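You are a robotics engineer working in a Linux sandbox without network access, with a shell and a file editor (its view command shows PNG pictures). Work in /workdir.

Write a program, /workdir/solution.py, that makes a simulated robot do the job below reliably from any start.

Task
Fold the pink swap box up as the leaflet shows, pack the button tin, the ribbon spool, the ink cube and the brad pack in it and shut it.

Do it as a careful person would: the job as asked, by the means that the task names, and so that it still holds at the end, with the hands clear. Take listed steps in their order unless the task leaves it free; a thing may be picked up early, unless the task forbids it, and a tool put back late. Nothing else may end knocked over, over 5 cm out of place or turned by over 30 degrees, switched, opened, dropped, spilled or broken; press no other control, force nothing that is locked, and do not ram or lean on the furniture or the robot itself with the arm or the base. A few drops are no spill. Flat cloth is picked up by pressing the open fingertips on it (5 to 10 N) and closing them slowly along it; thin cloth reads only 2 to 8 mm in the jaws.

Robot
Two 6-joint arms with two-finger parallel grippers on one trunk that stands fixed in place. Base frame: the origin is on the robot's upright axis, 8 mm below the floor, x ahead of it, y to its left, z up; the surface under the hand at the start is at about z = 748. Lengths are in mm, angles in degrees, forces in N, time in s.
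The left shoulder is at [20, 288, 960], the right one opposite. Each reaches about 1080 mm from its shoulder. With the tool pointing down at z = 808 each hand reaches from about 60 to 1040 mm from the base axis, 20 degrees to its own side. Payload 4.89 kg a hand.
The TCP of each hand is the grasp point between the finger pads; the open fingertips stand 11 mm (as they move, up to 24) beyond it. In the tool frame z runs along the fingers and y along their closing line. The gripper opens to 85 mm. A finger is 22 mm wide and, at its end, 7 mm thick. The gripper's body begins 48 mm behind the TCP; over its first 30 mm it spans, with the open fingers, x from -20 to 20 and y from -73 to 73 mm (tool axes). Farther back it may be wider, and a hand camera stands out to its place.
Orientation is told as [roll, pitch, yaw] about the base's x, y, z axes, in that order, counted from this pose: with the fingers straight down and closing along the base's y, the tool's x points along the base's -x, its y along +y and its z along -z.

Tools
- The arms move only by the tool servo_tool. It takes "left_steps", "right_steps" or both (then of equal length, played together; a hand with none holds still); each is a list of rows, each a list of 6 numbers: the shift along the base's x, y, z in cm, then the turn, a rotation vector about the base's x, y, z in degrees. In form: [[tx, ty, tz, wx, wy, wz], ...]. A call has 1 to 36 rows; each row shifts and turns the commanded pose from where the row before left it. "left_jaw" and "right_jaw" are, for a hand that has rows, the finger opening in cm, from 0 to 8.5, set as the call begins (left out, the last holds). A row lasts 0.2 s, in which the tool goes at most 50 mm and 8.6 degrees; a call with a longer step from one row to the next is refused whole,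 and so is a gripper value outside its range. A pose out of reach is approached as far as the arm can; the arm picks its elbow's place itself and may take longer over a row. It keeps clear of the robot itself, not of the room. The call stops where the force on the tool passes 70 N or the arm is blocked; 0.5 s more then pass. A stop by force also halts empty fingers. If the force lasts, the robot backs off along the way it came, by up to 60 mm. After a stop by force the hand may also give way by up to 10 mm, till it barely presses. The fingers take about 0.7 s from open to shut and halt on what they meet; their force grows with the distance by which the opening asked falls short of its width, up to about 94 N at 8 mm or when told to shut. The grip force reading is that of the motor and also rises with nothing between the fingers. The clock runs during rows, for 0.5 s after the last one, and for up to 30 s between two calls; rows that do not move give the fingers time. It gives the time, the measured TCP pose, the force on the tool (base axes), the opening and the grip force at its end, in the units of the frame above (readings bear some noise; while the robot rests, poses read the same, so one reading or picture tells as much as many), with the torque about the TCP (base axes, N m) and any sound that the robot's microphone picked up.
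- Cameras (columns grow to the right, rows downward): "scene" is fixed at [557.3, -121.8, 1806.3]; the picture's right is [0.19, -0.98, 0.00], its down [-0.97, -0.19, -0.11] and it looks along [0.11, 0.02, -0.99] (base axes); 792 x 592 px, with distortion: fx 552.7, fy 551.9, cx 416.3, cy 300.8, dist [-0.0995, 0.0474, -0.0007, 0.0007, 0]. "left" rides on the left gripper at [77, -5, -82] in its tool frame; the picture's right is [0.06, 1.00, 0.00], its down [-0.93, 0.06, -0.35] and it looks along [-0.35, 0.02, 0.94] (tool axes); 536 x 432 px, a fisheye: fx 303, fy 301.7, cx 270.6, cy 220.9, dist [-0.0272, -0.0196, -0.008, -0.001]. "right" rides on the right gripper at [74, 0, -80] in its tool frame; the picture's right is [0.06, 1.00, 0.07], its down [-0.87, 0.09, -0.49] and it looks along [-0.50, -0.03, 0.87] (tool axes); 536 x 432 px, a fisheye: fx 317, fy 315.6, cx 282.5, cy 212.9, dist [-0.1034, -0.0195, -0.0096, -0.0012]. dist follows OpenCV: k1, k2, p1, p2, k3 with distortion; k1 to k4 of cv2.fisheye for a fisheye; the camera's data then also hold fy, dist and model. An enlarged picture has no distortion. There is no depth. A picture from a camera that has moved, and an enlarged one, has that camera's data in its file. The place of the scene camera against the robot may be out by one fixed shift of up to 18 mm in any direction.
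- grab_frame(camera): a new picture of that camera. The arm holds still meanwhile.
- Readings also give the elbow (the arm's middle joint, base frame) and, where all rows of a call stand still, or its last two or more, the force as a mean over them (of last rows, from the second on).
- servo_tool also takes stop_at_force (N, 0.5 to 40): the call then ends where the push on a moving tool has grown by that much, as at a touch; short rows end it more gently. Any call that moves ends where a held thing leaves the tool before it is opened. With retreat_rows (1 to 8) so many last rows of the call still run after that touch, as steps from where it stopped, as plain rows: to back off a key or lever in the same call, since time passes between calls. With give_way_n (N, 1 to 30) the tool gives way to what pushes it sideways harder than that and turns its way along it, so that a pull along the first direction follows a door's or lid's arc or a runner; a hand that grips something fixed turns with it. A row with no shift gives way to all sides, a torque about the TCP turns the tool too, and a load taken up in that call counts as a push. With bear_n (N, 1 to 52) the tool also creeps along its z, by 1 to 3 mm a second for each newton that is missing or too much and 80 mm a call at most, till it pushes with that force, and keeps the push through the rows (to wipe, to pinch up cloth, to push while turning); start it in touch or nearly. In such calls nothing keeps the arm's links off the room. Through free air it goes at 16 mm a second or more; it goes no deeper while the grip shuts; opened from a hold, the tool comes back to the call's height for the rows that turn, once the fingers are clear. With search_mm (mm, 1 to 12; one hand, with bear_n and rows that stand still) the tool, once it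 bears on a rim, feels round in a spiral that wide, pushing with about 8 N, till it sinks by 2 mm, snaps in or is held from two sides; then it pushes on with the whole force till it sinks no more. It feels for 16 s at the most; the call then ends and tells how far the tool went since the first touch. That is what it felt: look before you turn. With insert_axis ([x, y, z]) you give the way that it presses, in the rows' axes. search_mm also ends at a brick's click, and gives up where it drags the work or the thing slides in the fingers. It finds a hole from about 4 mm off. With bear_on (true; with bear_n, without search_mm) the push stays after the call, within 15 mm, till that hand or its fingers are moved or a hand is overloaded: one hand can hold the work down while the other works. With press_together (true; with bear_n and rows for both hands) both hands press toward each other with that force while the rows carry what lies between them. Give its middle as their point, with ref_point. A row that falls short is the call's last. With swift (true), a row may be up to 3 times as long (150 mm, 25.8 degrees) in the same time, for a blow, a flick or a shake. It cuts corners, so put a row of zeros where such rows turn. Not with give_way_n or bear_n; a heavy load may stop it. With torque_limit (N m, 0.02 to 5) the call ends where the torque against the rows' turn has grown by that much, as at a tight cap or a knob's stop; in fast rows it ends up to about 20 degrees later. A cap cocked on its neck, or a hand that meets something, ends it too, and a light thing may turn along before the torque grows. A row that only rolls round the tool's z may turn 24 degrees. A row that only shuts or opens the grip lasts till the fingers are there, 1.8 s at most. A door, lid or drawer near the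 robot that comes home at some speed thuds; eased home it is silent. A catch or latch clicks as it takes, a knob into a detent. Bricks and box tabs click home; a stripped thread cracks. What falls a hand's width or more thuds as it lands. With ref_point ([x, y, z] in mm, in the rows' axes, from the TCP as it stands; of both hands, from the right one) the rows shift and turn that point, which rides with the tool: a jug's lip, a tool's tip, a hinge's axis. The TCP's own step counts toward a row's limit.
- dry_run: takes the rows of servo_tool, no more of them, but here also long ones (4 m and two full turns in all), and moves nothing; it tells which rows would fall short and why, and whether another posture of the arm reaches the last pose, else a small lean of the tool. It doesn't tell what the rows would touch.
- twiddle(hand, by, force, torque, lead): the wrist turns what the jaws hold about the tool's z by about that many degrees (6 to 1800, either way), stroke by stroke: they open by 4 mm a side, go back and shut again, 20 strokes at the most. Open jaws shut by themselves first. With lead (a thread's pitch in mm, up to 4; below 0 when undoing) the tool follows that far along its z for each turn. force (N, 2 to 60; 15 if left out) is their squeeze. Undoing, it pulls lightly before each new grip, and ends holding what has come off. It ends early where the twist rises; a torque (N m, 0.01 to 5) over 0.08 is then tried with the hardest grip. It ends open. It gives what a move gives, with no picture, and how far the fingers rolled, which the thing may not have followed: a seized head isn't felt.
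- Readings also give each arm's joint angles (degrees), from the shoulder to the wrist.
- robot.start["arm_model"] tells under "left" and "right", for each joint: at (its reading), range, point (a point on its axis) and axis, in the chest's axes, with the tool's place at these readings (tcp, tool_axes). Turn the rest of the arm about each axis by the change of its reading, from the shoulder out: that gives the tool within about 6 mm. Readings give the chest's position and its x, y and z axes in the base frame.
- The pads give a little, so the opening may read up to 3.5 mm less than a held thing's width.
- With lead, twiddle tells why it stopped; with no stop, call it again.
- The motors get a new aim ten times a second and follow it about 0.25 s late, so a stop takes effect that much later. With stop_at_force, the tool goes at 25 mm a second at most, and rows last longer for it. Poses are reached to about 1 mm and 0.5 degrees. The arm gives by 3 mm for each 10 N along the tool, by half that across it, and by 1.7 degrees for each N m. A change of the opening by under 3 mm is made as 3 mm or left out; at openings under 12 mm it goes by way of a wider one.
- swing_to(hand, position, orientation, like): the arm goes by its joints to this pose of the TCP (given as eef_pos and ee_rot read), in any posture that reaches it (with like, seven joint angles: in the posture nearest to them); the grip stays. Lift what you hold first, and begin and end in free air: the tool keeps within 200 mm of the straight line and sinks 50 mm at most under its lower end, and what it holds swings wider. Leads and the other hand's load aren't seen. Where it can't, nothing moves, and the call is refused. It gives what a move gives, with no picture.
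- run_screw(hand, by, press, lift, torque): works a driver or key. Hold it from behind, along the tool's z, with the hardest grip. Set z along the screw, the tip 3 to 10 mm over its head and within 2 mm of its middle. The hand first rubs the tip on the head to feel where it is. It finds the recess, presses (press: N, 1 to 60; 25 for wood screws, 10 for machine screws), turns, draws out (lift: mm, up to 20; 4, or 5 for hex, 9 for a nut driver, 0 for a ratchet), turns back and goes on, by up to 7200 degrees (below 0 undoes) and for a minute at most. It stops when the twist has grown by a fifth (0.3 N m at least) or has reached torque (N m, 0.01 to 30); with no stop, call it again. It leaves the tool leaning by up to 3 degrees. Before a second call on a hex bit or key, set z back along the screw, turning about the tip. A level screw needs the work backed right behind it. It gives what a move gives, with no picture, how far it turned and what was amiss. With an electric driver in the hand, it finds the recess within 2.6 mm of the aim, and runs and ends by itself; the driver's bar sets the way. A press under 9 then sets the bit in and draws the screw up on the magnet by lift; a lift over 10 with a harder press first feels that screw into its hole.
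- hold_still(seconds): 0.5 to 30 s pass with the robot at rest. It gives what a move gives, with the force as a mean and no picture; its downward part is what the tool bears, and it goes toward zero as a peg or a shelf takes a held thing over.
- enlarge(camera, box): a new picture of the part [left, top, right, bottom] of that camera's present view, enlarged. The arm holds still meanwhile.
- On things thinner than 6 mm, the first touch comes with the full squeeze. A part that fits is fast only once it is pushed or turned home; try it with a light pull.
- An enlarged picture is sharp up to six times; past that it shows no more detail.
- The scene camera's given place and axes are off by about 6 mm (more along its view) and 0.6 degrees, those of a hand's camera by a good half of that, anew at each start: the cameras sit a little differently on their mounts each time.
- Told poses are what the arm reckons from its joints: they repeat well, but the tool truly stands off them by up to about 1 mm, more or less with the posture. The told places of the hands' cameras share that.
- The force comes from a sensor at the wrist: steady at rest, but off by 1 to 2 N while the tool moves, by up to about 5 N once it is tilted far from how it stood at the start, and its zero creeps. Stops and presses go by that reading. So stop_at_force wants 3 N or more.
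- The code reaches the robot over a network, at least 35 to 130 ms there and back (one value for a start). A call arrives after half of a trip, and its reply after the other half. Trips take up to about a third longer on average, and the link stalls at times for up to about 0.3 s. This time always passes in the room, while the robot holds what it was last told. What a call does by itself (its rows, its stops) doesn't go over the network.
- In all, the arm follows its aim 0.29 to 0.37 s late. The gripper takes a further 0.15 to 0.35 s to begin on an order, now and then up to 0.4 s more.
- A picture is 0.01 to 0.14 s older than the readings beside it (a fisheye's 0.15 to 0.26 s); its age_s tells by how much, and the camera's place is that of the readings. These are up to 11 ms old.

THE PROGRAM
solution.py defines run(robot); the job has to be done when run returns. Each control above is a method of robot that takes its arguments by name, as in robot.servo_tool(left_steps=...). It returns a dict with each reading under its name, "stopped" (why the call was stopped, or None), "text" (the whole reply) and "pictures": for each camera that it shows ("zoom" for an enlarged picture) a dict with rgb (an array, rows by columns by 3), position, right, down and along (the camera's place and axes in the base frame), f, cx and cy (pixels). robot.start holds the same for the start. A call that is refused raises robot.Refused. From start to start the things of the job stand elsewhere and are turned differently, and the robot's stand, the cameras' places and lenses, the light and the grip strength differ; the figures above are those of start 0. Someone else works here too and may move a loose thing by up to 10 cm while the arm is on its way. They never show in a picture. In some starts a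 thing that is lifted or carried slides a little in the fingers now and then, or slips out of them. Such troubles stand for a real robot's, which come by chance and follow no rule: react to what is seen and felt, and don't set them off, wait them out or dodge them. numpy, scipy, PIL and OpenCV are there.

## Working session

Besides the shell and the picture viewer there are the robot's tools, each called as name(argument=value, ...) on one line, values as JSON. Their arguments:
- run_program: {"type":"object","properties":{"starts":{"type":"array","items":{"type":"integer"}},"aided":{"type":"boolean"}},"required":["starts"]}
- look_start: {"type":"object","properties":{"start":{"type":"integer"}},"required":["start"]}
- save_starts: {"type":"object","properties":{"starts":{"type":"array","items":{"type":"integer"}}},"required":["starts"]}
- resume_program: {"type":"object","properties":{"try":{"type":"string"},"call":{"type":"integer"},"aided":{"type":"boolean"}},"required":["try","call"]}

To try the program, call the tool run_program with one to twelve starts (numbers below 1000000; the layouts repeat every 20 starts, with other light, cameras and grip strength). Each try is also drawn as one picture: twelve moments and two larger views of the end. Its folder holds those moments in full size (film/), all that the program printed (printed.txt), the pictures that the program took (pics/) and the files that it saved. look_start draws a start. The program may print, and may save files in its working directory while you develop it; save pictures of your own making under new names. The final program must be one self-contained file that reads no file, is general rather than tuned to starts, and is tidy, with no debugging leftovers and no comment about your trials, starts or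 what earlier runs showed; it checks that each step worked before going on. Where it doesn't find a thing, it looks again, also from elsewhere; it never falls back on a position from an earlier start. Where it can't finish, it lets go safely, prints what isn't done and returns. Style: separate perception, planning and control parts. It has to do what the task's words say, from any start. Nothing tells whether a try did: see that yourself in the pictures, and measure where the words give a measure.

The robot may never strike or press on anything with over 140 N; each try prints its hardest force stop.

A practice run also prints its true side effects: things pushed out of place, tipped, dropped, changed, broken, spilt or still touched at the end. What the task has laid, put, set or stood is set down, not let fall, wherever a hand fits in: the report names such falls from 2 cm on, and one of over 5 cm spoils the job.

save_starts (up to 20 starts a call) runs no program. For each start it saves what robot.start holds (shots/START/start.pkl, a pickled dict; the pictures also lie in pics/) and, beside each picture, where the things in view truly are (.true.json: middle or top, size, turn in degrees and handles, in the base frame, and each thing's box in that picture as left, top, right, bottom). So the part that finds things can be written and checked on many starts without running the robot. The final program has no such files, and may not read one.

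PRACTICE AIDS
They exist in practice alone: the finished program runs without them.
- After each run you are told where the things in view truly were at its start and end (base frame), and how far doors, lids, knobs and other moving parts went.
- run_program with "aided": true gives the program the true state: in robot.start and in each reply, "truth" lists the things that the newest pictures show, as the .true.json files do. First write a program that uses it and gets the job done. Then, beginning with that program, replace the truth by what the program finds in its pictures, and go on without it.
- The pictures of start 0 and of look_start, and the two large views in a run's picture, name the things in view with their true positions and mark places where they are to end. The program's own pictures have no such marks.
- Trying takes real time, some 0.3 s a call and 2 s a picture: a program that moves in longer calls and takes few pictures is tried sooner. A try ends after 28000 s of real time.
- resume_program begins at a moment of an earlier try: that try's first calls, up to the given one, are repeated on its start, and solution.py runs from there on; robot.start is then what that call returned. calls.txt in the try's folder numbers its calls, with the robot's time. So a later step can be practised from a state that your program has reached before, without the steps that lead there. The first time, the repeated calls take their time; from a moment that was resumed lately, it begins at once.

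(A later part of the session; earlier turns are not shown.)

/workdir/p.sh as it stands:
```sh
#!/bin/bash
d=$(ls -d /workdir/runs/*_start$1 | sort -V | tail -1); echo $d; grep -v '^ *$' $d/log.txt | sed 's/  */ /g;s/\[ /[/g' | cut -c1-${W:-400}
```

resume_program(try="062_start36", call=335, aided=true)

```text
start 36: the program ran to its end; ended at 626 s after 4 calls; force stops 0; side effects: none; picture: runs/064_start36/film.png
truly, at the start (base frame, mm): pink swap box middle [544.0, -21.0, 746.0], turned 28.0 degrees; button tin middle [603.0, -308.0, 760.0], turned 95.0 degrees; pink swap box inside top [544.0, -20.0, 747.0], turned 28.0 degrees; ribbon spool middle [573.0, -399.0, 760.0], turned 170.0 degrees; ink cube middle [519.0, -333.0, 759.0], turned 42.0 degrees; brad pack middle [638.0, -360.0, 758.0], turned -157.0 degrees; pink swap box back wall middle [493.0, 73.0, 746.0], turned to -0.0 degrees (shut 90.0, open 0.0); pink swap box right side middle [647.0, 34.0, 746.0], turned to -0.0 degrees (shut 90.0, open 0.0); pink swap box right back ear middle [596.0, 128.0, 746.0], turned to 0.0 degrees (shut 90.0, open 0.0); pink swap box front wall middle [595.0, -115.0, 746.0], turned to -0.0 degrees (shut 90.0, open 0.0); pink swap box left side middle [442.0, -77.0, 746.0], turned to 0.0 degrees (shut 90.0, open 0.0); pink swap box right front ear middle [698.0, -60.0, 746.0], turned to -0.0 degrees (shut 90.0, open 0.0); pink swap box wall top middle [609.0, -140.0, 746.0], turned to -0.0 degrees (shut 90.0, open 0.0); pink swap box left back ear middle [391.0, 16.0, 746.0], turned to 0.0 degrees (shut 90.0, open 0.0); pink swap box lid middle [445.0, 162.0, 746.0], turned to -0.0 degrees (shut 90.0, open 0.0); pink swap box inner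 wall middle [622.0, -165.0, 746.0], turned to 0.0 degrees (shut 90.0, open 0.0)
truly, at the end (base frame, mm): pink swap box middle [615.0, -33.0, 746.0], turned -48.0 degrees; button tin middle [576.0, -31.0, 757.0], turned 47.0 degrees; pink swap box inside top [616.0, -32.0, 747.0], turned -48.0 degrees; ribbon spool middle [621.0, 13.0, 758.0], turned -177.0 degrees; ink cube middle [616.0, -80.0, 756.0], turned 42.0 degrees; brad pack middle [664.0, -36.0, 756.0], turned -138.0 degrees; pink swap box wall top middle [557.0, -86.0, 796.0], turned to 91.7 degrees (shut 90.0, open 0.0); pink swap box left side middle [553.0, 35.0, 771.0], turned to 90.8 degrees (shut 90.0, open 0.0); pink swap box front wall middle [554.0, -88.0, 771.0], turned to 89.4 degrees (shut 90.0, open 0.0); pink swap box inner wall middle [560.0, -83.0, 771.0], turned to 87.5 degrees (shut 90.0, open 0.0); pink swap box left back ear middle [631.0, 67.0, 770.0], turned to 87.9 degrees (shut 90.0, open 0.0); pink swap box left lid wing middle [703.0, 163.0, 803.0], turned to 96.3 degrees (shut 90.0, open 0.0); pink swap box right side middle [676.0, -100.0, 771.0], turned to 91.0 degrees (shut 90.0, open 0.0); supplies board middle [598.0, -341.0, 747.0], turned -145.0 degrees; pink swap box back wall middle [693.0, 39.0, 750.0], turned to 9.8 degrees (shut 90.0, open 0.0); pink swap box lid middle [763.0, 103.0, 784.0], turned to 13.3 degrees (shut 90.0, open 0.0)
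truly, parts that move: pink swap box back wall turns from 90 (shut) to 0 (open) degrees: -0 at the start, -0 to 9.8 on the way, 9.8 at the end; pink swap box right side turns from 90 (shut) to 0 (open) degrees: -0 at the start, -0 to 91 on the way, 91 at the end; pink swap box right back ear turns from 90 (shut) to 0 (open) degrees: 0 at the start, 0 to 87 on the way, 87 at the end; pink swap box front wall turns from 90 (shut) to 0 (open) degrees: -0 at the start, -0 to 89.4 on the way, 89.4 at the end; pink swap box left side turns from 90 (shut) to 0 (open) degrees: 0 at the start, 0 to 90.8 on the way, 90.8 at the end; pink swap box right front ear turns from 90 (shut) to 0 (open) degrees: -0 at the start, -0 to -0 on the way, -0 at the end; pink swap box wall top turns from 90 (shut) to 0 (open) degrees: -0 at the start, -0 to 91.7 on the way, 91.7 at the end; pink swap box left back ear turns from 90 (shut) to 0 (open) degrees: 0 at the start, 0 to 87.9 on the way, 87.9 at the end
```

```bash
cd /workdir && W=1500 ./p.sh 36; cat src/40_plan*
```

```text
/workdir/runs/064_start36
 L1 0.86 fw=90 wt=90 iw=90 bw=9 l=14 f=61 ls=90 rs=90 lfe=90 rfe=90 lbe=87 rbe=87 lw=97 rw=96
Traceback (most recent call last):
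 File "solution.py", line 2370, in run
 try: main(resume(robot))
 ~~~~^^^^^^^^^^^^^^^
 File "solution.py", line 2385, in main
 slow_swing(job);job.todo[0][1](0)
 ~~~~~~~~~~~~~~^^^
 File "solution.py", line 2194, in shut
 self.tuck_lid_in()
 ~~~~~~~~~~~~~~~~^^
 File "solution.py", line 2221, in tuck_lid_in
 stage = self.back_up(shut_routes(self.box))
 File "solution.py", line 2208, in back_up
 stage = self.take_places(self.planner.backed(self.box, routes))
 File "solution.py", line 1945, in take_places
 raise Blocked("the arms have no room for it")
<run_path>.Blocked: the arms have no room for it
# ======================================================================================
# Planning: which hand does what, and in which posture
# ======================================================================================

Stage = namedtuple("Stage", "score worker route hold")
NO_STAGE = Stage(-np.inf, None, None, None)
AMPLE, CRAMPED = 40.0, -12.0
HOVER = 100.0
ASIDE = 440.0


def flipped(route):
    return {name: leg._replace(poses=[pose @ turn(Z, 180) for pose in leg.poses])
            for name, leg in route.items()}


def corrected(route, correction):
    return {name: leg._replace(poses=[correction @ pose for pose in leg.poses])
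            for name, leg in route.items()}


def either_way(routes):
    return [variant for route in routes for variant in (route, flipped(route))]


def hover(hold):
    return behind(above(hold, 15), HOVER)


def poses_of(route):
    return np.array([pose for leg in route.values() for pose in leg.poses])


def swept(box, *passing):
    """Points of the card above the table, as it stands and as it passes through some folds."""
    return np.vstack([box.folded(folds).raised_points() for folds in ({}, *passing)])


def apart(centres, radii, others, other_radii):
    """For each set of balls (sets x balls x 3), its distance from the other balls."""
    gaps = np.full(len(centres), np.inf)
    for radius in np.unique(other_radii):
        tree = cKDTree(others[..., other_radii == radius, :].reshape(-1, 3))
        near = tree.query(centres, distance_upper_bound=radius + radii.max() + 2 * AMPLE)[0]
        gaps = np.minimum(gaps, (near - radii - radius).reshape(len(centres), -1).min(axis=1))
    return gaps


def comfort(*margins):
    """One score from several margins: mainly the worst, which is below 0 if the plan fails."""
    margins = np.array(np.broadcast_arrays(*margins), float)
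    return np.minimum(margins.min(axis=0), AMPLE) + 0.05 * (np.minimum(margins, 2 * AMPLE) - 2 * AMPLE).mean(axis=0)


def stagger(arms, tracks):
    """The clearance between two moving arms, and by how many rows the right should lag for it."""
    (left, radii), (right, _) = (arms[hand].balls(tracks[hand], 60.0) for hand in HANDS)
    gaps = np.array([apart(right, radii, balls, radii) for balls in left])
    rows = np.arange(-len(right), len(left) + len(right))

    def clearance(lag):
        passing = gaps[np.clip(rows, 0, len(left) - 1), np.clip(rows - lag, 0, len(right) - 1)]
        return min(passing.min(), 30) - abs(lag) / 10

    return max((clearance(lag), lag) for lag in range(-len(right), len(left) + 1))


class Planner:
    def __init__(self, arms):
        self.arms = arms
        self.leaflet = self.obstacles = self.outlines = self.ground = self.aisle = None

    def furnish(self, box, leaflet, board, ground):
        """Take note of the leaflet, which leans back from its foot, the loaded board and the table.

        There may be a wall beside the table, so the arms should not swing out much beyond these.
        """
        foot, rim = (np.pad(along_outline(outline, 12.0), ((0, 0), (0, 1)), constant_values=box.place[2])
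                     for outline in (leaflet, board))
        slope = Z + 0.45 * unit(foot.mean(axis=0) * (1, 1, 0))
        self.leaflet = np.vstack([foot + height * slope for height in range(0, 300, 12)])
        self.obstacles = cKDTree(np.vstack([self.leaflet, rim + 15 * Z]))
        self.outlines = [(leaflet, 35.0), (board, 0.0)]
        self.ground = ground
        self.aisle = min(ground[:, 1].min() - 130, -590), max(ground[:, 1].max() + 130, 590)

    def admit_to_board(self):
        self.obstacles = cKDTree(self.leaflet)

    def park(self, hand, table, aside=210.0):
        """A pose near the trunk, out of the scene camera's way."""
        return shift(400, aside * self.arms[hand].mirror[1], table + 310) @ tilt(15, 180) @ DOWN

    def home(self, hand, place, back=190.0, height=295.0):
        """A pose above everything on the table from which the hand's camera looks at a place."""
        arm = self.arms[hand]
        way = arm.shoulder[:2] - place[:2]
        stand = shift(max(back, np.linalg.norm(way) - 780), -50 * arm.mirror[1], height)
        poses = (shift(*place[:3]) @ turn(Z, atan2(way[1], way[0]) - aside * arm.mirror[1]) @ stand
                 for aside in range(0, 181, 5))
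        pose = next(pose for pose in poses if np.linalg.norm(pose[:2, 3] - arm.shoulder[:2]) > 330)
        if abs(pose[1, 3]) > 470 and back > 200:
            return self.home(hand, place, back - 20, height)
        return pose @ tilt(15) @ turn(Z, 180) @ DOWN

    def nearest(self, place):
        return min(HANDS, key=lambda hand: np.linalg.norm(self.arms[hand].shoulder - place[:3]))

    def overhead(self, hand, place, yaw, height=230.0):
        """An upright pose over a place; at yaw 0 the camera is on the shoulder's side."""
        way = place[:2] - self.arms[hand].shoulder[:2]
        return shift(*place[:3]) @ shift(z=height) @ turn(Z, atan2(way[1], way[0]) + yaw) @ DOWN

    def room(self, centres, radii, table):
        """How far each set of balls keeps from the obstacles, the aisle's sides and the table top."""
        things = self.obstacles.query(centres, distance_upper_bound=200)[0] - radii
        sides = np.minimum(centres[..., 1] - self.aisle[0], self.aisle[1] - centres[..., 1]) - radii
        height = (centres[..., 2] - radii - table)[..., FINGER_BALLS:]
        margins = 2 * things, AMPLE + sides / 2, 4 * height
        return np.min([margin.reshape(len(centres), -1).min(axis=1) for margin in margins], axis=0)

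    def judge(self, hand, route, table):
        """A route's margins to the arm's limits and to the room, and the balls that it sweeps."""
        arm, poses = self.arms[hand], poses_of(route)
        parts = [arm.balls(leg.poses, leg.gap) for leg in route.values()]
        centres, radii = np.vstack([centres for centres, _ in parts]), parts[0][1]
        return 2 * arm.ease(poses), self.room(centres[None], radii, table)[0], centres, radii

    def pair(self, box, routes, holds, keep_off, workers=HANDS, sequel=None):
        """The best way for one hand to run one of the routes while the other takes one of the holds.

        sequel(box, hold) gives a pose that the holding hand must be able to take next.
        """
        best = NO_STAGE
        later = [[sequel(box, hold) for hold in holds]] if sequel else []
        paths = np.stack([hover(holds), (hover(holds) + holds) / 2, holds, *later], axis=1)
        card = cKDTree(keep_off)
        for worker in workers:
            arm = self.arms[OTHER[worker]]
            centres, radii = arm.balls(paths, 0.0)
            ease, room = 2 * arm.ease(paths), self.room(centres, radii, box.place[2])
            free = 3 * (card.query(centres[:, :3, :HAND_BALLS], distance_upper_bound=90)[0] - radii[:HAND_BALLS]).min(axis=(1, 2))
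            usable = np.argsort(-comfort(ease, room, free))[:400]
            for route in routes:
                reach, space, track, sizes = self.judge(worker, route, box.place[2])
                if min(reach, space) < best.score:
                    continue
                gaps = apart(centres[usable, 2:], radii, track, sizes)
                gaps = np.minimum(gaps, apart(centres[usable, :2], radii, track[[0, 1, -1]], sizes))
                scores = comfort(reach, space, ease[usable], room[usable], free[usable], gaps)
                scores -= 20 * (1 + holds[usable, 2, 2])
                if scores.max() > best.score + 2:
                    stage = Stage(scores.max(), worker, route, holds[usable[scores.argmax()]])
                    stage = stage._replace(score=min(stage.score, 10 + self.crossing(box, stage)))
                    best = max(best, stage, key=lambda option: option.score)
        return best

    def crossing(self, box, stage):
        """The clearance between the arms on their ways from their lookouts to a stage and back."""
        clearances = []
        for pose in poses_of(stage.route)[[0, -1]]:
            goals = {stage.worker: pose, OTHER[stage.worker]: hover(stage.hold)}
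            tracks = {hand: [self.home(hand, box.place)] for hand in HANDS}
            for hand, track in tracks.items():
                track += self.arms[hand].glide(track[0], goals[hand], 7)
            clearances.append(stagger(self.arms, tracks)[0])
        return min(clearances)

    def beside(self, box, routes, worker, other):
        """The best of the routes for one hand while the other stands at a given pose."""
        centres, radii = self.arms[OTHER[worker]].balls([other], 0.0)
        stages = []
        for route in routes:
            reach, space, track, sizes = self.judge(worker, route, box.place[2])
            score = comfort(reach, space, apart(centres, radii, track, sizes)[0])
            stages.append(Stage(score, worker, route, None))
        return max(stages, key=lambda stage: stage.score)

    def passage(self, box, hand, goal, other):
        """The margin of a hand's way in to a goal, past the box and the other hand."""
        arm = self.arms[hand]
        centres, radii = arm.balls(arm.glide(self.home(hand, box.place, 330), goal, 12), 30.0)
        card = (cKDTree(box.points()).query(centres)[0] - radii).min()
        return 15 + 2 * min(card, apart(*self.arms[OTHER[hand]].balls([other], 0.0), centres, radii)[0])

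    def wing_stage(self, wing, box, hand, pose):
        return self.beside(box, either_way(wing_routes(box, wing)), OTHER[hand], pose)

    def flap_stage(self, box, hand, pose):
        return self.pair(box, list(flap_routes(box, pose)), base_holds(box), box.raised_points(), [hand])

    def backed(self, box, routes):
        """The best way to run one of the routes while the other hand backs the box at its front wall."""
        return self.pair(box, either_way(routes), wall_holds(box), np.zeros((0, 3)))

    def margins(self, panel, box, hand, pose):
        """The margins for folding a wing or the flap while a hand at this pose holds the lid.

        The box stays as it stands for the flap, so it must suit the packing and the shutting too.
        """
        if panel in WINGS:
            stage = self.wing_stage(panel, box, hand, pose)
            yield stage.score
            yield self.passage(box, OTHER[hand], stage.route["near"].poses[0], pose)
        else:
            rest = lid_raised(box, 40).folded({"flap": 66.0})
            yield self.card_room(rest)
            stage = self.flap_stage(box, hand, pose)
            yield stage.score
            yield self.passage(box, OTHER[hand], hover(stage.hold), pose)
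            yield self.backed(rest, shut_routes(rest)).score

    def spin(self, panel, box, hand, pose):
        """The shift and turn of the held box that suit the folding of a panel best, with their score."""
        move, best = self.roomier(box, radius=170.0), (-np.inf, 0)
        for yaw in sorted(range(-300, 301, 15), key=abs):
            leg, cost = spin_leg(box, pose, yaw, move), abs(yaw) / 40
            reach, space, _, _ = self.judge(hand, {"spin": leg}, box.place[2])
            score = min(15 + reach, space, AMPLE)
            if reach <= 0 or score - cost <= best[0]:
                continue
            for margin in self.margins(panel, box.moved(*move[:2], yaw), hand, leg.poses[-1]):
                score = min(score, margin)
                if score - cost <= best[0]:
                    break
            best = max(best, (score - cost, yaw))
        return best[0], move, best[1]

    def lid_stage(self, box):
        """The best way to take hold of the lid, in view of the folds to be made with that grip."""
        keep_off, holds, held = swept(box, UPRIGHT), base_holds(box), balanced(box)
        panels = [wing for wing in WINGS if box.folds[wing] < 45] + ["flap"]
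        stages = sorted((self.pair(box, [route], holds, keep_off, [hand])
                         for route in either_way(lid_routes(box)) for hand in HANDS), key=lambda stage: -stage.score)
        best, outlook = stages[0], -np.inf
        for stage in stages:
            pose = held.sheet("lid") @ inverse(lid_raised(box, 90).sheet("lid")) @ stage.route["pinch"].poses[0]
            score = min(stage.score, AMPLE / 2)
            for panel in panels:
                if score > outlook:
                    score = min(score, self.spin(panel, held, stage.worker, pose)[0])
            if score > outlook:
                best, outlook = stage, score
        return best

    def card_room(self, box):
        """The margin by which the open box keeps off the leaflet and from over the supplies."""
        points = box.raised_points()
        return min(2 * (self.obstacles.query(points)[0].min() - 8), outside(self.outlines[-1][0], points).min() - 25)

    def roomier(self, box, edges=(), choices=(), radius=125.0):
        """The shift of the box that leaves room round it and at some panels' edges.

        It also brings one route out of each of the choices within a hand's reach.
        """
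        moves = level_grid(np.zeros(3), 210, 15).reshape(-1, 3)
        moves = moves[(outside(self.ground, box.place[:3] + moves) < -60) | ~moves.any(axis=1)]
        zones = np.vstack([carry(box.hinge(name), circle(1.0) * (25, 50, 0) + (PANELS[name].length + 8) * X)
                           for name in edges] + [carry(box.pose, circle(radius))])
        card, places = box.points()[::2], box.place[:3] + moves
        margins = [(-outside(self.ground, places) - 45) / 2]
        for outline, keep in self.outlines:
            margins.append(2 * (outside(outline, zones + moves[:, None]).min(axis=1) - keep))
            now = min(outside(outline, card).min(), 12.0)
            passing = [outside(outline, card + part * moves[:, None]).min(axis=1) for part in (0.2, 0.4, 0.7, 1.0)]
            margins.append(AMPLE + 10 * np.minimum(np.min(passing, axis=0) - now + 1, 0))
        strain = 0.0
        for arm in self.arms.values():
            far = np.linalg.norm((places - arm.shoulder)[:, :2], axis=1)
            near = np.linalg.norm((zones + moves[:, None] - arm.shoulder)[..., :2], axis=-1).min(axis=1)
            strain += np.maximum(far - 780, 0) + np.maximum(390 - near, 0)
        shifts = np.array([shift(*move) for move in moves])[:, None]
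        for routes in choices:
            margins.append(np.max([1.5 * arm.ease(shifts @ poses_of(route))
                                   for route in either_way(routes) for arm in self.arms.values()], axis=0))
        return moves[np.argmax(comfort(*margins) - strain / 3 - np.linalg.norm(moves, axis=1) / 8 - 4 * moves.any(axis=1))]

    def fetch(self, box, item, others):
        """The best way to carry a supply into the box, low over whatever lies between."""
        things = np.vstack([box.raised_points()] + [item_points(other) for other in others])
        near, plan = cKDTree(things), cKDTree(things[:, :2])
        width, best = SUPPLIES[item.name].width, NO_STAGE
        fingers = [(x, side * (width / 2 + y), 12) for x in (-8, 0, 8) for y in (10, 15) for side in (-1, 1)]
        for (take, put), hand in itertools.product(grips(box, item), HANDS):
            cost = 150 * (1 + take[2, 2]) + 6 * (hand != self.nearest(item.place))
            if AMPLE - cost <= best.score or self.arms[hand].ease([[take], [put]]).min() < 0:
                continue
            way = [take] + self.arms[hand].glide(take, put, int(np.linalg.norm((put - take)[:3, 3]) / 25) + 3)
            under = plan.query_ball_point([pose[:2, 3] for pose in way], 80.0)
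            way = [above(pose, (things[k, 2] - item.place[2]).max(initial=10) + 10 + take[2, 3] - pose[2, 3])
                   for pose, k in zip(way, under)]
            high = shift(*(50 * unit(self.arms[hand].shoulder - take[:3, 3]) + 80 * Z))
            route = {"near": Leg([high @ behind(take, HOVER), behind(take, HOVER)], OPEN),
                     "take": Leg([behind(take, 30), take], width + 18),
                     "carry": Leg(way, width),
                     "put": Leg([put], width),
                     "leave": Leg([behind(put, HOVER), high @ behind(put, HOVER)], OPEN)}
            reach, space, track, sizes = self.judge(hand, route, box.place[2])
            body = 3 * (near.query(track, distance_upper_bound=120)[0] - sizes)[:, FINGER_BALLS:].min()
            gap = 4 * (near.query(carry(take, fingers))[0].min() - 5)
            parked = self.arms[OTHER[hand]].balls([self.park(OTHER[hand], box.place[2], ASIDE)], OPEN)
            score = comfort(reach, space, body, gap, apart(*parked, track, sizes)[0]) - cost - np.linalg.norm(difference(take, put)[1]) / 40
            if score > best.score:
                best = Stage(score, hand, route, None)
        return best
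```

```bash
cd /workdir && cat src/60_job*
```

```text
# ======================================================================================
# The job
# ======================================================================================

WORK_AREA = 650.0, 0.0, 745.0
TRIES = 5
ANY_FOLD = range(0, 126, 2)
SIDEWAYS = -45, 0, 45, 135, 180, 225
FRONT_AT_REST = {"front wall": 50.0, "wall top": 38.0}
LID_SCAN = {"back wall": range(0, 94, 3), "lid": range(-2, 100, 3)}


class Bench:
    """What is known of the things on the table, kept up to date by looking."""

    def __init__(self, rig, planner):
        self.rig, self.planner, self.eyes = rig, planner, Eyes(rig)
        self.box, self.settled = Box(*WORK_AREA, 0.0), set()
        self.leaflet, self.items = None, {}

    @property
    def table(self):
        return self.box.place[2]

    def go(self, goals):
        self.rig.travel(goals, dict.fromkeys(goals, OPEN))

    def park(self, aside=210.0):
        self.go({hand: self.planner.park(hand, self.table, aside) for hand in HANDS})

    def find_blank(self):
        views = list(self.eyes.first.values())
        for aside in (210.0, ASIDE, None):
            box = search_box(self.box, [view for view in views if view.camera == "scene"], 450, range(0, 360, 4))
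            self.eyes.learn_colours(box, views)
            box = BoxFit(box, views, height=10, mounts=self.eyes.mounts).run((20, 14, 8, 5, 3))
            if agreement(box, views) > SURE:
                self.box = box
                return
            if aside:
                self.eyes.mounts.update({camera: np.zeros(6) for camera in self.eyes.mounts})
                self.park(aside)
                views = [self.eyes.grab(camera) for camera in self.eyes.mounts]
        raise Trouble("the flat box is not to be seen")

    def calibrate(self):
        """Learn how the cameras sit, from views of the blank with one hand turned both ways."""
        hand, views = self.planner.nearest(self.box.place), []
        for _ in range(3):
            views = self.look()
            for yaw in (-85, 85):
                self.go({hand: self.planner.overhead(hand, self.box.place, yaw),
                         OTHER[hand]: self.planner.home(OTHER[hand], self.box.place, 330)})
                views.append(self.eyes.grab(hand))
            self.eyes.learn_colours(self.box, views)
            before = dict(self.eyes.mounts)
            box = BoxFit(self.box, views, height=0.3, mounts=before).run((14, 8, 5, 3, 3))
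            if min(agreement(box, [view]) for view in views) > SURE:
                self.box = box
                return
            self.eyes.mounts.update(before)
        raise Trouble("the cameras do not agree on where the box is")

    def look(self, *scans, hands=HANDS, back=190.0):
        """Measure the box anew, from farther off if the first pictures do not show it."""
        extremes = [{name: angles[end] for ranges in scans for name, angles in ranges.items()} for end in (0, -1)]
        points = np.vstack([self.box.folded(folds).points()[::5] for folds in ({}, *extremes)])
        for farther, margin in ((0, 45.0), (90, 150.0), (200, 200.0)):
            self.go({hand: self.planner.home(hand, self.box.place, back + farther, 295 + farther / 3)
                     for hand in hands})
            around = (points[:, None] + circle(margin)).reshape(-1, 3)
            views = [self.eyes.grab(camera, around) for camera in ("scene", *hands)]
            found = track_box(self.box, views, scans, self.settled)
            if found:
                self.box = found
                return views
        raise Trouble("the box is not to be seen")

    def glance(self, hands):
        """A last look from where the hands are; gives the small correction that it calls for."""
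        views, before = [self.eyes.grab(hand) for hand in hands], self.box.pose
        bent = [name for name, fold in self.box.folds.items() if abs(fold) > 10 and name not in self.settled]
        found = BoxFit(self.box, views, bent).run((5, 3))
        if agreement(found, views) < 0.35 or np.abs(found.place - self.box.place).max() > 5:
            raise Blocked("the box is no longer where it was")
        self.box.place = found.place
        return found.pose @ inverse(before)

    def spot(self, name, view, centre, half):
        """Look for a supply about a place, and note where it is."""
        level = CARD if self.in_box(centre) else BOARD
        item = find_item(view, name, np.array([*centre[:2], self.table + level]), half)
        if item:
            self.items[name] = item
        return item

    def in_box(self, place):
        return bool(on_panel("base", carry(inverse(self.box.pose), place[:3])))

    def packed(self, name):
        return np.linalg.norm(self.items[name].place - slot(self.box, name)[:3, 3]) < 15

    def survey(self, *lost):
        """Find the leaflet and the supplies whose place isn't known, from various sides if need be."""
        self.items = {name: item for name, item in self.items.items() if name not in lost}
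        for aside in (210.0, ASIDE, 320.0):
            self.park(aside)
            scene = self.eyes.grab("scene")
            if self.leaflet is None:
                self.leaflet = find_leaflet(scene, self.box)
            for view in itertools.chain([scene], map(self.eyes.grab, HANDS)):
                for name in reversed(SUPPLIES):
                    near = [item.place for item in self.items.values()]
                    if name not in self.items and not (near and self.spot(name, view, np.mean(near, axis=0), 190)):
                        self.spot(name, view, self.box.place, 600)
                if self.leaflet is not None and len(self.items) == len(SUPPLIES):
                    return scene
        raise Trouble("the leaflet or one of the supplies is not to be seen")


class Job:
    def __init__(self, robot):
        self.rig = Rig(robot)
        self.planner = Planner(self.rig.arms)
        self.bench = Bench(self.rig, self.planner)
        self.sides, self.unsure = SIDES, []

    @property
    def box(self):
        return self.bench.box

    def expect(self, folds):
        self.bench.box = self.box.folded(folds)

    def steps(self):
        """Each step with its name; a step is given its count of earlier tries and tells if it is done."""
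        yield "find the box", self.get_ready
        yield "raise one side", functools.partial(self.raise_side, 0)
        yield "raise the other side", functools.partial(self.raise_side, 1)
        for ear in EARS:
            yield f"fold in the {ear}", functools.partial(self.fold_ear, ear)
        for side in SIDES:
            yield f"square the {side}", functools.partial(self.square_side, side)
        yield "raise the front wall", self.raise_front
        yield "lock the front wall over the ears", self.lock_front
        yield "raise the back wall", self.raise_back
        yield "fold the lid's wings and flap", self.shape_lid
        for name in SUPPLIES:
            yield f"pack the {name}", functools.partial(self.pack, name)
        yield "shut the box", self.shut

    def attempt(self, step):
        reason = "it did not come out right"
        for tries in range(TRIES):
            try:
                if step(tries):
                    return
            except Blocked as hitch:
                reason = str(hitch)
                self.rig.withdraw(self.bench.table)
                self.bench.look(*self.unsure)
        raise Trouble(reason)

    # ---- moves that several steps share

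    def tap(self, spot, force):
        """Press a fingertip on a spot given in the box's axes; tells how high it is felt to lie."""
        hand, spot = self.planner.nearest(self.box.place), carry(self.box.pose, spot)
        pose = self.planner.overhead(hand, spot, 0, fingertip(0))
        self.rig.travel({hand: above(pose, HOVER), OTHER[hand]: self.planner.home(OTHER[hand], spot, 330)},
                        {hand: 0.0})
        self.rig.press(hand, pose, force)
        height = self.rig.pose(hand)[2, 3] - fingertip(0)
        self.rig.move({hand: [above(pose, 5), above(pose, HOVER)]})
        return height

    def make_room(self, edge, *choices):
        """Slide the box, if need be, to where a panel's edge lies free and some routes are in reach."""
        move = self.planner.roomier(self.box, [edge], choices)
        routes = either_way(slide_routes(self.box, move))
        if not (move.any() and routes):
            return
        homes = {hand: self.planner.home(hand, self.box.place, 330) for hand in HANDS}
        score, hand, route, _ = max((self.planner.beside(self.box, routes, hand, homes[OTHER[hand]])
                                     for hand in HANDS), key=lambda stage: stage.score)
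        if score > 0:
            self.bench.go({**homes, hand: route["near"].poses[0]})
            self.rig.follow(hand, corrected(route, self.bench.glance(HANDS)))
            self.bench.box = self.box.moved(*move[:2])
            self.bench.look()

    def take_places(self, stage):
        """One hand comes to the start of its route and the other over its hold; both are then put right."""
        if stage.score < CRAMPED:
            raise Blocked("the arms have no room for it")
        worker, holder, first = stage.worker, OTHER[stage.worker], next(iter(stage.route.values()))
        self.rig.travel({worker: first.poses[0], holder: hover(stage.hold)},
                        {worker: first.gap, holder: 0.0})
        correction = self.bench.glance(HANDS)
        return stage._replace(route=corrected(stage.route, correction), hold=correction @ stage.hold)

    def pin(self, stage, force=32.0):
        self.rig.press(OTHER[stage.worker], stage.hold, force)

    def release(self, stage):
        self.rig.move({OTHER[stage.worker]: [above(stage.hold, 8), hover(stage.hold)]})

    def work(self, routes, *passing):
        """Run one of the routes on the pinned box, whose panels pass through the given folds."""
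        stage = self.planner.pair(self.box, either_way(routes), base_holds(self.box), swept(self.box, *passing))
        stage = self.take_places(stage)
        self.pin(stage)
        self.rig.follow(stage.worker, stage.route)
        self.release(stage)

    def check(self, folds):
        self.expect(folds)
        self.bench.look(*self.unsure)
        return self.box.folds

    # ---- the steps

    def get_ready(self, tries):
        self.bench.find_blank()
        scene = self.bench.survey()
        self.bench.look()
        self.box.place[2] = self.tap(CARD * Z, 16.0) - CARD
        self.bench.calibrate()
        outlines = self.bench.leaflet, find_board(scene, self.box, self.bench.items.values())
        self.planner.furnish(self.box, *outlines, find_table(scene, self.box, outlines))
        self.sides = sorted(SIDES, key=self.handiness, reverse=True)
        return True

    def handiness(self, side):
        """How easily a side can be raised with the box where it is."""
        routes = list(side_routes(self.box, side, 167, 0.0))
        stage = self.planner.pair(self.box, either_way(routes), base_holds(self.box), swept(self.box, {side: 160}))
        return min(stage.score, 20) - np.linalg.norm(self.planner.roomier(self.box, [side], [routes])) / 15

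    def raise_side(self, index, tries):
        side = self.sides[index]
        ears = family([side])[1:]
        self.unsure = [{side: ANY_FOLD}] + [{ear: range(-60, 40, 2)} for ear in ears]
        again = self.box.folds[side] > 60
        self.make_room(side, side_routes(self.box, side, 167, 0.0))
        self.work(side_routes(self.box, side, 167 + 3 * again, 6.0 + 4 * again), {side: 90}, {side: 160})
        return self.check({side: 93.0, **dict.fromkeys(ears, -40.0)})[side] > 88

    def fold_ear(self, ear, tries):
        self.unsure = [{ear: ANY_FOLD}]
        bend = 157 + 5 * (self.box.folds[ear] > 60)
        self.work(ear_routes(self.box, ear, bend), *({ear: fold} for fold in (90, 120, bend)))
        return self.check({ear: 89.0, PANELS[ear].parent: 85.0})[ear] > 82

    def square_side(self, side, tries):
        self.unsure = []
        if self.box.folds[side] < 89:
            self.work(side_routes(self.box, side, 99, 3.0))
            self.check({side: 90.0})
        return self.box.folds[side] > 86.5

    def raise_front(self, tries):
        self.unsure = [{"front wall": range(0, 96, 4), "wall top": range(0, 96, 4)}]
        self.make_room("inner wall", front_raise_routes(self.box), front_lock_routes(self.box.folded(FRONT_AT_REST)))
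        self.work(front_raise_routes(self.box), {"front wall": 90}, {"front wall": 90, "wall top": 80})
        return self.check(FRONT_AT_REST)["front wall"] > 35

    def lock_front(self, tries):
        self.unsure = [dict(zip(FRONT, (range(38, 96, 4), range(30, 96, 12), range(0, 100, 8))))]
        keep_off = swept(self.box, *(dict(zip(FRONT, (90, 90, fold))) for fold in (0, 45)))
        routes, holds = either_way(front_lock_routes(self.box)), base_holds(self.box, SIDEWAYS)
        stage = self.take_places(self.planner.pair(self.box, routes, holds, keep_off, sequel=tab_press))
        self.pin(stage, 22.0)
        worker, helper = stage.worker, OTHER[stage.worker]
        self.rig.follow(worker, stage.route, "near", "roll", "turn")
        try:
            self.seat_tabs(stage)
        finally:
            self.rig.move({helper: [above(self.rig.aims[helper], 8), hover(self.rig.aims[helper])]})
            self.rig.follow(worker, stage.route, "open", "leave")
        locked = dict.fromkeys(FRONT, 90.0)
        if self.check(locked)["front wall"] < 84 or ("click" not in self.rig.heard and tries < 2):
            return False
        self.expect({**locked, **dict.fromkeys(SIDES + EARS[::2], 90.0)})
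        self.bench.settled.update(TRAY)
        return True

    def seat_tabs(self, stage):
        """One hand squeezes the doubled wall flat, and eases its grip once the other bears on the top."""
        worker, helper, press = stage.worker, OTHER[stage.worker], tab_press(self.box, stage.hold)
        self.rig.relax(helper, 5.0)
        for _ in range(3):
            self.rig.follow(worker, stage.route, "clasp", "rock")
            if self.rig.gap(worker) < 4 * CARD:
                break
        else:
            raise Blocked("the tabs wedge on the base")
        self.rig.move({helper: [above(stage.hold, 75), above(press, 20)]})
        for force in (30.0, 37.0, 44.0):
            self.rig.follow(worker, stage.route, "squeeze")
            self.rig.press(helper, press, force)
            self.rig.follow(worker, stage.route, "ease")
            self.rig.move({helper: [above(press, 10)]})
            if "click" in self.rig.heard:
                return

    def raise_back(self, tries):
        self.unsure = [{"back wall": range(0, 64, 2), "lid": range(-4, 50, 2)}]
        self.make_room("flap", back_routes(self.box))
        self.work(back_routes(self.box), {"back wall": 85, "lid": 15})
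        self.check(LID_AT_REST)
        return self.box.reach("flap")[1] > 60

    def spin(self, hand, panel):
        pose = self.rig.aims[hand]
        score, move, yaw = self.planner.spin(panel, self.box, hand, pose)
        if score < 2 * CRAMPED:
            raise Blocked(f"the arms have no room to fold the {panel}")
        self.rig.follow(hand, {"spin": spin_leg(self.box, pose, yaw, move)})
        self.bench.box = self.box.moved(*move[:2], yaw)

    def shape_lid(self, tries):
        """One hand holds the lid upright and turns the box so that the other can get at each wing."""
        self.unsure = [LID_SCAN] + [{name: ANY_FOLD} for name in (*WINGS, "flap")]
        if self.box.folds["flap"] < 40:
            hand = self.take_lid()
            try:
                self.look_past(hand)
                for wing in WINGS:
                    self.fold_wing(hand, wing)
            except Blocked:
                self.rig.withdraw(self.bench.table, [OTHER[hand]])
                self.rig.follow(hand, lid_release_route(self.box, self.rig.aims[hand]))
                raise
            self.fold_flap(hand)
        return self.check({**LID_AT_REST, "flap": 66.0})["flap"] >= 40

    def take_lid(self):
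        """Pinch the upright lid, and pull the back wall square with it so that its crease is set.

        The wall is then let back to where its springs balance, with its foot just off the table.
        """
        stage = self.take_places(self.planner.lid_stage(self.box))
        hand, held, eased = stage.worker, lid_raised(self.box, 90), balanced(self.box)
        self.pin(stage)
        self.rig.follow(hand, stage.route)
        if self.rig.gap(hand) < 1.0:
            raise Blocked("the fingers missed the lid")
        top = self.rig.tow(hand, wall_arc(held, self.rig.aims[hand], 90), 5.0)
        self.rig.wait(4.0)
        self.rig.move({hand: wall_arc(lid_upright(held, 90), above(top, 3), eased.folds["back wall"])}, stride=8.0)
        self.release(stage)
        self.bench.box = eased
        return hand

    def look_past(self, hand, *scans):
        """Look with the free hand; the lid stands upright in the other, which tells how the back wall leans.

        From one side it can only be told whether a wing is folded at all.
        """
        about = {name: round(self.box.folds[name]) for name in UPRIGHT}
        nearby = {name: range(fold - 21, fold + 22, 3) for name, fold in about.items()}
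        self.bench.look(nearby, *scans, hands=[OTHER[hand]], back=330)
        out = carry(inverse(self.box.hinge("back wall")), self.rig.pose(hand)[:3, 3])[0]
        wall = np.degrees(np.arccos(np.clip(out / PANELS["back wall"].length, 0, 0.95)))
        self.bench.box = lid_upright(self.box, wall)
        self.expect({wing: 90.0 * (self.box.folds[wing] > 45) for wing in WINGS})

    def fold_wing(self, hand, wing):
        worker = OTHER[hand]
        for _ in range(2):
            if self.box.folds[wing]:
                break
            self.spin(hand, wing)
            route = self.planner.wing_stage(wing, self.box, hand, self.rig.aims[hand]).route
            self.rig.travel({worker: route["near"].poses[0]}, {worker: 0.0})
            self.rig.follow(worker, route)
            self.expect({wing: 91.0})
            self.look_past(hand, {wing: ANY_FOLD})
        if not self.box.folds[wing]:
            raise Blocked(f"the {wing} does not stay folded")

    def fold_flap(self, hand):
        self.spin(hand, "flap")
        self.look_past(hand)
        stage = self.planner.flap_stage(self.box, hand, self.rig.aims[hand])
        self.rig.travel({OTHER[hand]: hover(stage.hold)}, {OTHER[hand]: 0.0})
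        self.pin(stage)
        self.rig.follow(hand, stage.route)
        self.release(stage)

    def pack(self, name, tries):
        self.unsure = []
        self.planner.admit_to_board()
        if tries:
            self.bench.survey(name)
            if self.bench.packed(name):
                return True
        hand, route = self.hover_over(name)
        start, take = route["take"].poses
        self.rig.move({hand: [start] * 2}, {hand: route["take"].gap})
        if self.rig.lower(hand, take, 6.0):
            raise Blocked(f"the fingers met something on their way down to the {name}")
        self.rig.grip(hand, SUPPLIES[name].width)
        try:
            self.rig.move({hand: route["carry"].poses})
            self.bench.glance(HANDS)
        except Blocked:
            self.rig.retrace(hand, route["carry"].poses)
            self.rig.set_down(hand, take)
            raise
        self.rig.set_down(hand, *route["put"].poses)
        self.rig.follow(hand, route, "leave")
        self.bench.spot(name, self.bench.eyes.grab(hand), slot(self.box, name)[:3, 3], 40)
        return self.bench.packed(name)

    def hover_over(self, name):
        """Bring a hand over a supply and look again, till it is seen to lie still."""
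        for _ in range(4):
            item = self.bench.items[name]
            others = [other for other in self.bench.items.values() if other is not item]
            score, hand, route, _ = self.planner.fetch(self.box, item, others)
            if score < -25:
                raise Blocked(f"no hand can get at the {name}")
            self.bench.go({hand: route["near"].poses[0],
                           OTHER[hand]: self.planner.park(OTHER[hand], self.bench.table, ASIDE)})
            self.rig.move({hand: route["near"].poses[1:] * 2})
            seen = self.bench.spot(name, self.bench.eyes.grab(hand), item.place, 140)
            if seen is None:
                raise Blocked(f"the {name} is no longer where it was")
            period = 90 if SUPPLIES[name].width == SUPPLIES[name].length else 180
            twist = (seen.yaw - item.yaw + period / 2) % period - period / 2
            if np.linalg.norm(seen.place - item.place) < 10 and abs(twist) < 12:
                correction = shift(*seen.place) @ turn(Z, twist) @ shift(*-item.place)
                route["carry"].poses[0] = correction @ route["carry"].poses[0]
                return hand, {**route, **corrected({"take": route["take"]}, correction)}
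        raise Blocked(f"the {name} does not lie still")

    def shut(self, tries):
        self.unsure = [LID_SCAN]
        self.bench.settled.update((*WINGS, "flap"))
        self.bench.look()
        if self.box.folds["back wall"] + self.box.folds["lid"] < 150:
            self.tuck_lid_in()
        else:
            self.tap((0, -52, 53), 20.0)
        self.rig.wait(3.0)
        self.expect({"back wall": 88.0, "lid": 94.0})
        views = self.bench.look(LID_SCAN)
        folds = self.box.folds
        if folds["back wall"] > 75 and folds["lid"] > 65:
            folds["back wall"] = 88.0
            folds["lid"] = lid_fold(self.box, views)
        return folds["back wall"] + folds["lid"] > 178

    def back_up(self, routes):
        """One hand comes to the start of a route; the other rests on the front wall's outer edge."""
        stage = self.take_places(self.planner.backed(self.box, routes))
        self.rig.move({OTHER[stage.worker]: [above(stage.hold, height) for height in (8, 2, -3.5)]})
        return stage

    def reopen(self):
        stage = self.back_up(reopen_routes(self.box))
        self.rig.follow(stage.worker, stage.route)
        self.release(stage)
        self.check(LID_AT_REST)

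    def tuck_lid_in(self):
        if self.box.folds["lid"] > 44:
            self.reopen()
        stage = self.back_up(shut_routes(self.box))
        lid, tuck = stage.route, tuck_route(self.box, stage.hold)
        worker, helper = stage.worker, OTHER[stage.worker]
        self.rig.follow(worker, lid, "near", "raise", "stand", "spread", "swing")
        self.rig.follow(helper, tuck, "near", "bend")
        self.rig.play({worker: lid["enter"].poses, helper: tuck["enter"].poses}, stop_at_force=25.0)
        self.rig.follow(helper, tuck, "away")
        self.rig.follow(worker, lid, "down")
        self.rig.follow(helper, tuck, "press")
        self.rig.follow(worker, lid, "leave")
        self.rig.follow(helper, tuck, "leave")


def run(robot):
    job = Job(robot)
    steps_left = list(job.steps())
    try:
        while steps_left:
            job.attempt(steps_left[0][1])
            steps_left.pop(0)
        print("The box is folded, packed and shut.")
    except (Trouble, Blocked, robot.Refused) as trouble:
        job.rig.withdraw(job.bench.table)
        print(f"Stopped: {trouble}. Not done: " + "; ".join(name for name, _ in steps_left) + ".")
```

```bash
cd /workdir && cat dev/off.py; cat rs.sh; cat mock.sh; sed -n 36,95p src/30_routes.py
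```

```text
import sys,glob,os;sys.path.insert(0,'/workdir/dev')
for f in sorted(glob.glob('/workdir/src/*.py'))+['/workdir/dev/aid.py']: exec(compile(open(f).read(),f,'exec'))
import tr
class Fake:
    def __init__(s,st): s.start=st
def start_views(n):
    st=tr.start(n);rig=Rig(Fake(st));m={c:np.zeros(6) for c in st['pictures']}
    return [View(c,p,rig.balls(),m) for c,p in st['pictures'].items()],true_box(list(tr.truth(n).values())),rig
def tile(ims,cols,name='/workdir/dev/m.png'):
    ims=[np.clip(i,0,255).astype('uint8') for i in ims];ims=[np.dstack([i]*3) if i.ndim==2 else i for i in ims];ims+=[0*ims[0]]*(-len(ims)%cols)
    cv2.imwrite(name,np.vstack([np.hstack(ims[i:i+cols]) for i in range(0,len(ims),cols)])[...,::-1])
def load(f):
    d=pickle.load(open(f,'rb'));vs=[]
    for v in d['views']:
        w=View(v['camera'],dict(v['picture'],rgb=cv2.imdecode(v['picture']['rgb'],1)),v['balls'],d['mounts']);w.tell_pink(*(v['pink'] if v['pink'].ndim==2 else (v['pink'],v['pink']-PINKWARD/12)));vs.append(w)
    d['views']=vs;return d
def state(f,n):
    S=pickle.load(open('/workdir/runs/'+f+'.pkl','rb'));job=Job(Fake(tr.start(n)));b=job.bench
    b.box=Box(*S['place']).folded(S['folds']);b.leaflet=S['leaflet'];b.items={i[0]:Item(*i) for i in S['items']};b.board=S['outlines'][-1][0]
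    job.planner.furnish(b.box,b.leaflet,b.board,S['ground']);return job
#!/bin/bash
# rs.sh statefile FIX < main
cd /workdir; ./mk.sh dev ${2:-0}; echo "SAVED='$(base64 -w0 runs/$1.pkl)'" >> solution.py; cat dev/res.py - >> solution.py; python3 -m py_compile solution.py
#!/bin/bash
export OMP_NUM_THREADS=1 OPENBLAS_NUM_THREADS=1; cd /workdir
echo ${@:-$(seq 0 19)} | xargs -n1 -P2 python3 dev/mock2.py 2>&1 | grep -v "^ " | tail -40 | sort -sn
        panel = hinge @ turn(Y, -angle)
        corner = np.clip(5 * facing[:3, :3].T @ panel[:3, 2], -1, 1) * (HALF_WIDTH, THICKNESS, 0)
        poses.append(touch(np.eye(4), carry(panel, (radius, along, -CARD / 2)), facing, corner))
    return poses


def bearing_of(frame):
    return turn(Z, atan2(frame[1, 0], frame[0, 0]))


def walk_route(floor, length, gap, roll, hand):
    """Get a flat edge off the table: one finger rubs it up, the other takes it over from below.

    Returns the legs and a function that places the second finger's corner in the hinge's plane.
    """
    half, skew, push = gap / 2 + THICKNESS, 5.0 * 74 / (gap + 14), 4.5
    rise = 2 * half * sin(roll) + 0.6
    edge = np.sqrt(length ** 2 - rise ** 2) - push

    def pose(point, yaw, tip, finger, up=0.0):
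        facing = turn(Z, hand * yaw) @ turn(X, hand * tip)
        return touch(floor, point, facing, (-HALF_WIDTH, hand * finger * half, up), gap)

    def first(out, height, yaw=skew, tip=0.0):
        return pose((out, hand * half, height), yaw, tip, 1)

    def second(out, height, up=0.0, level=False):
        return pose((out, spot[1], height), *((0, 0) if level else (-skew, roll)), -1, up)

    spot = edge, hand * half * (1 - 2 * cos(roll)), 0.6
    return {
        "near": Leg([first(length + 5, 95), first(length + 5, 6)], gap),
        "land": Leg([first(length + 5, -2)] * 2, gap, 3.0, push=3.5),
        "slide": Leg([first(length - push, -2)] * 2, gap, 3.0, push=7.0),
        "rub": Leg([first(edge, rise, skew, roll), first(edge, rise, 0, roll), second(edge, 0.6)],
                   gap, 4.0, 2.5),
    }, second


def side_routes(box, name, bend, dwell):
    hinge, fold = box.hinge(name), box.folds[name]
    floor, facing = hinge @ shift(z=-CARD / 2), bearing_of(hinge)
    ahead = sweep(hinge, facing, 40, steps(max(30, fold - 25), bend, 16))
    back = sweep(hinge, facing, 40, steps(bend - 17, 70, 20))
    finish = {"bend": Leg(ahead, 0.0, dwell=dwell), "leave": Leg(back + [above(back[-1], 60)], 0.0)}
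    beside = touch(floor, (60, 0, 10))
    if fold > 20:
        yield {"near": Leg([above(beside, 85), beside], 0.0), **finish}
        return
    for hand in (1, -1):
        route, finger = walk_route(floor, PANELS[name].length, 60.0, 4.5, hand)
        arc = [finger(46 * cos(angle), 46 * sin(angle) - 5) for angle in (20, 30, 45, 60)]
        yield {**route, "raise": Leg(arc, 60.0, 8.0), "regrip": Leg([beside] * 2, 0.0), **finish}


def ear_routes(box, name, bend):
    """Sweep an upright ear round with the flank of the shut fingers.

    Its tip must not dip into the creases under it, so the side is first eased outward, and the
    fingers push low down and climb as they go.
```

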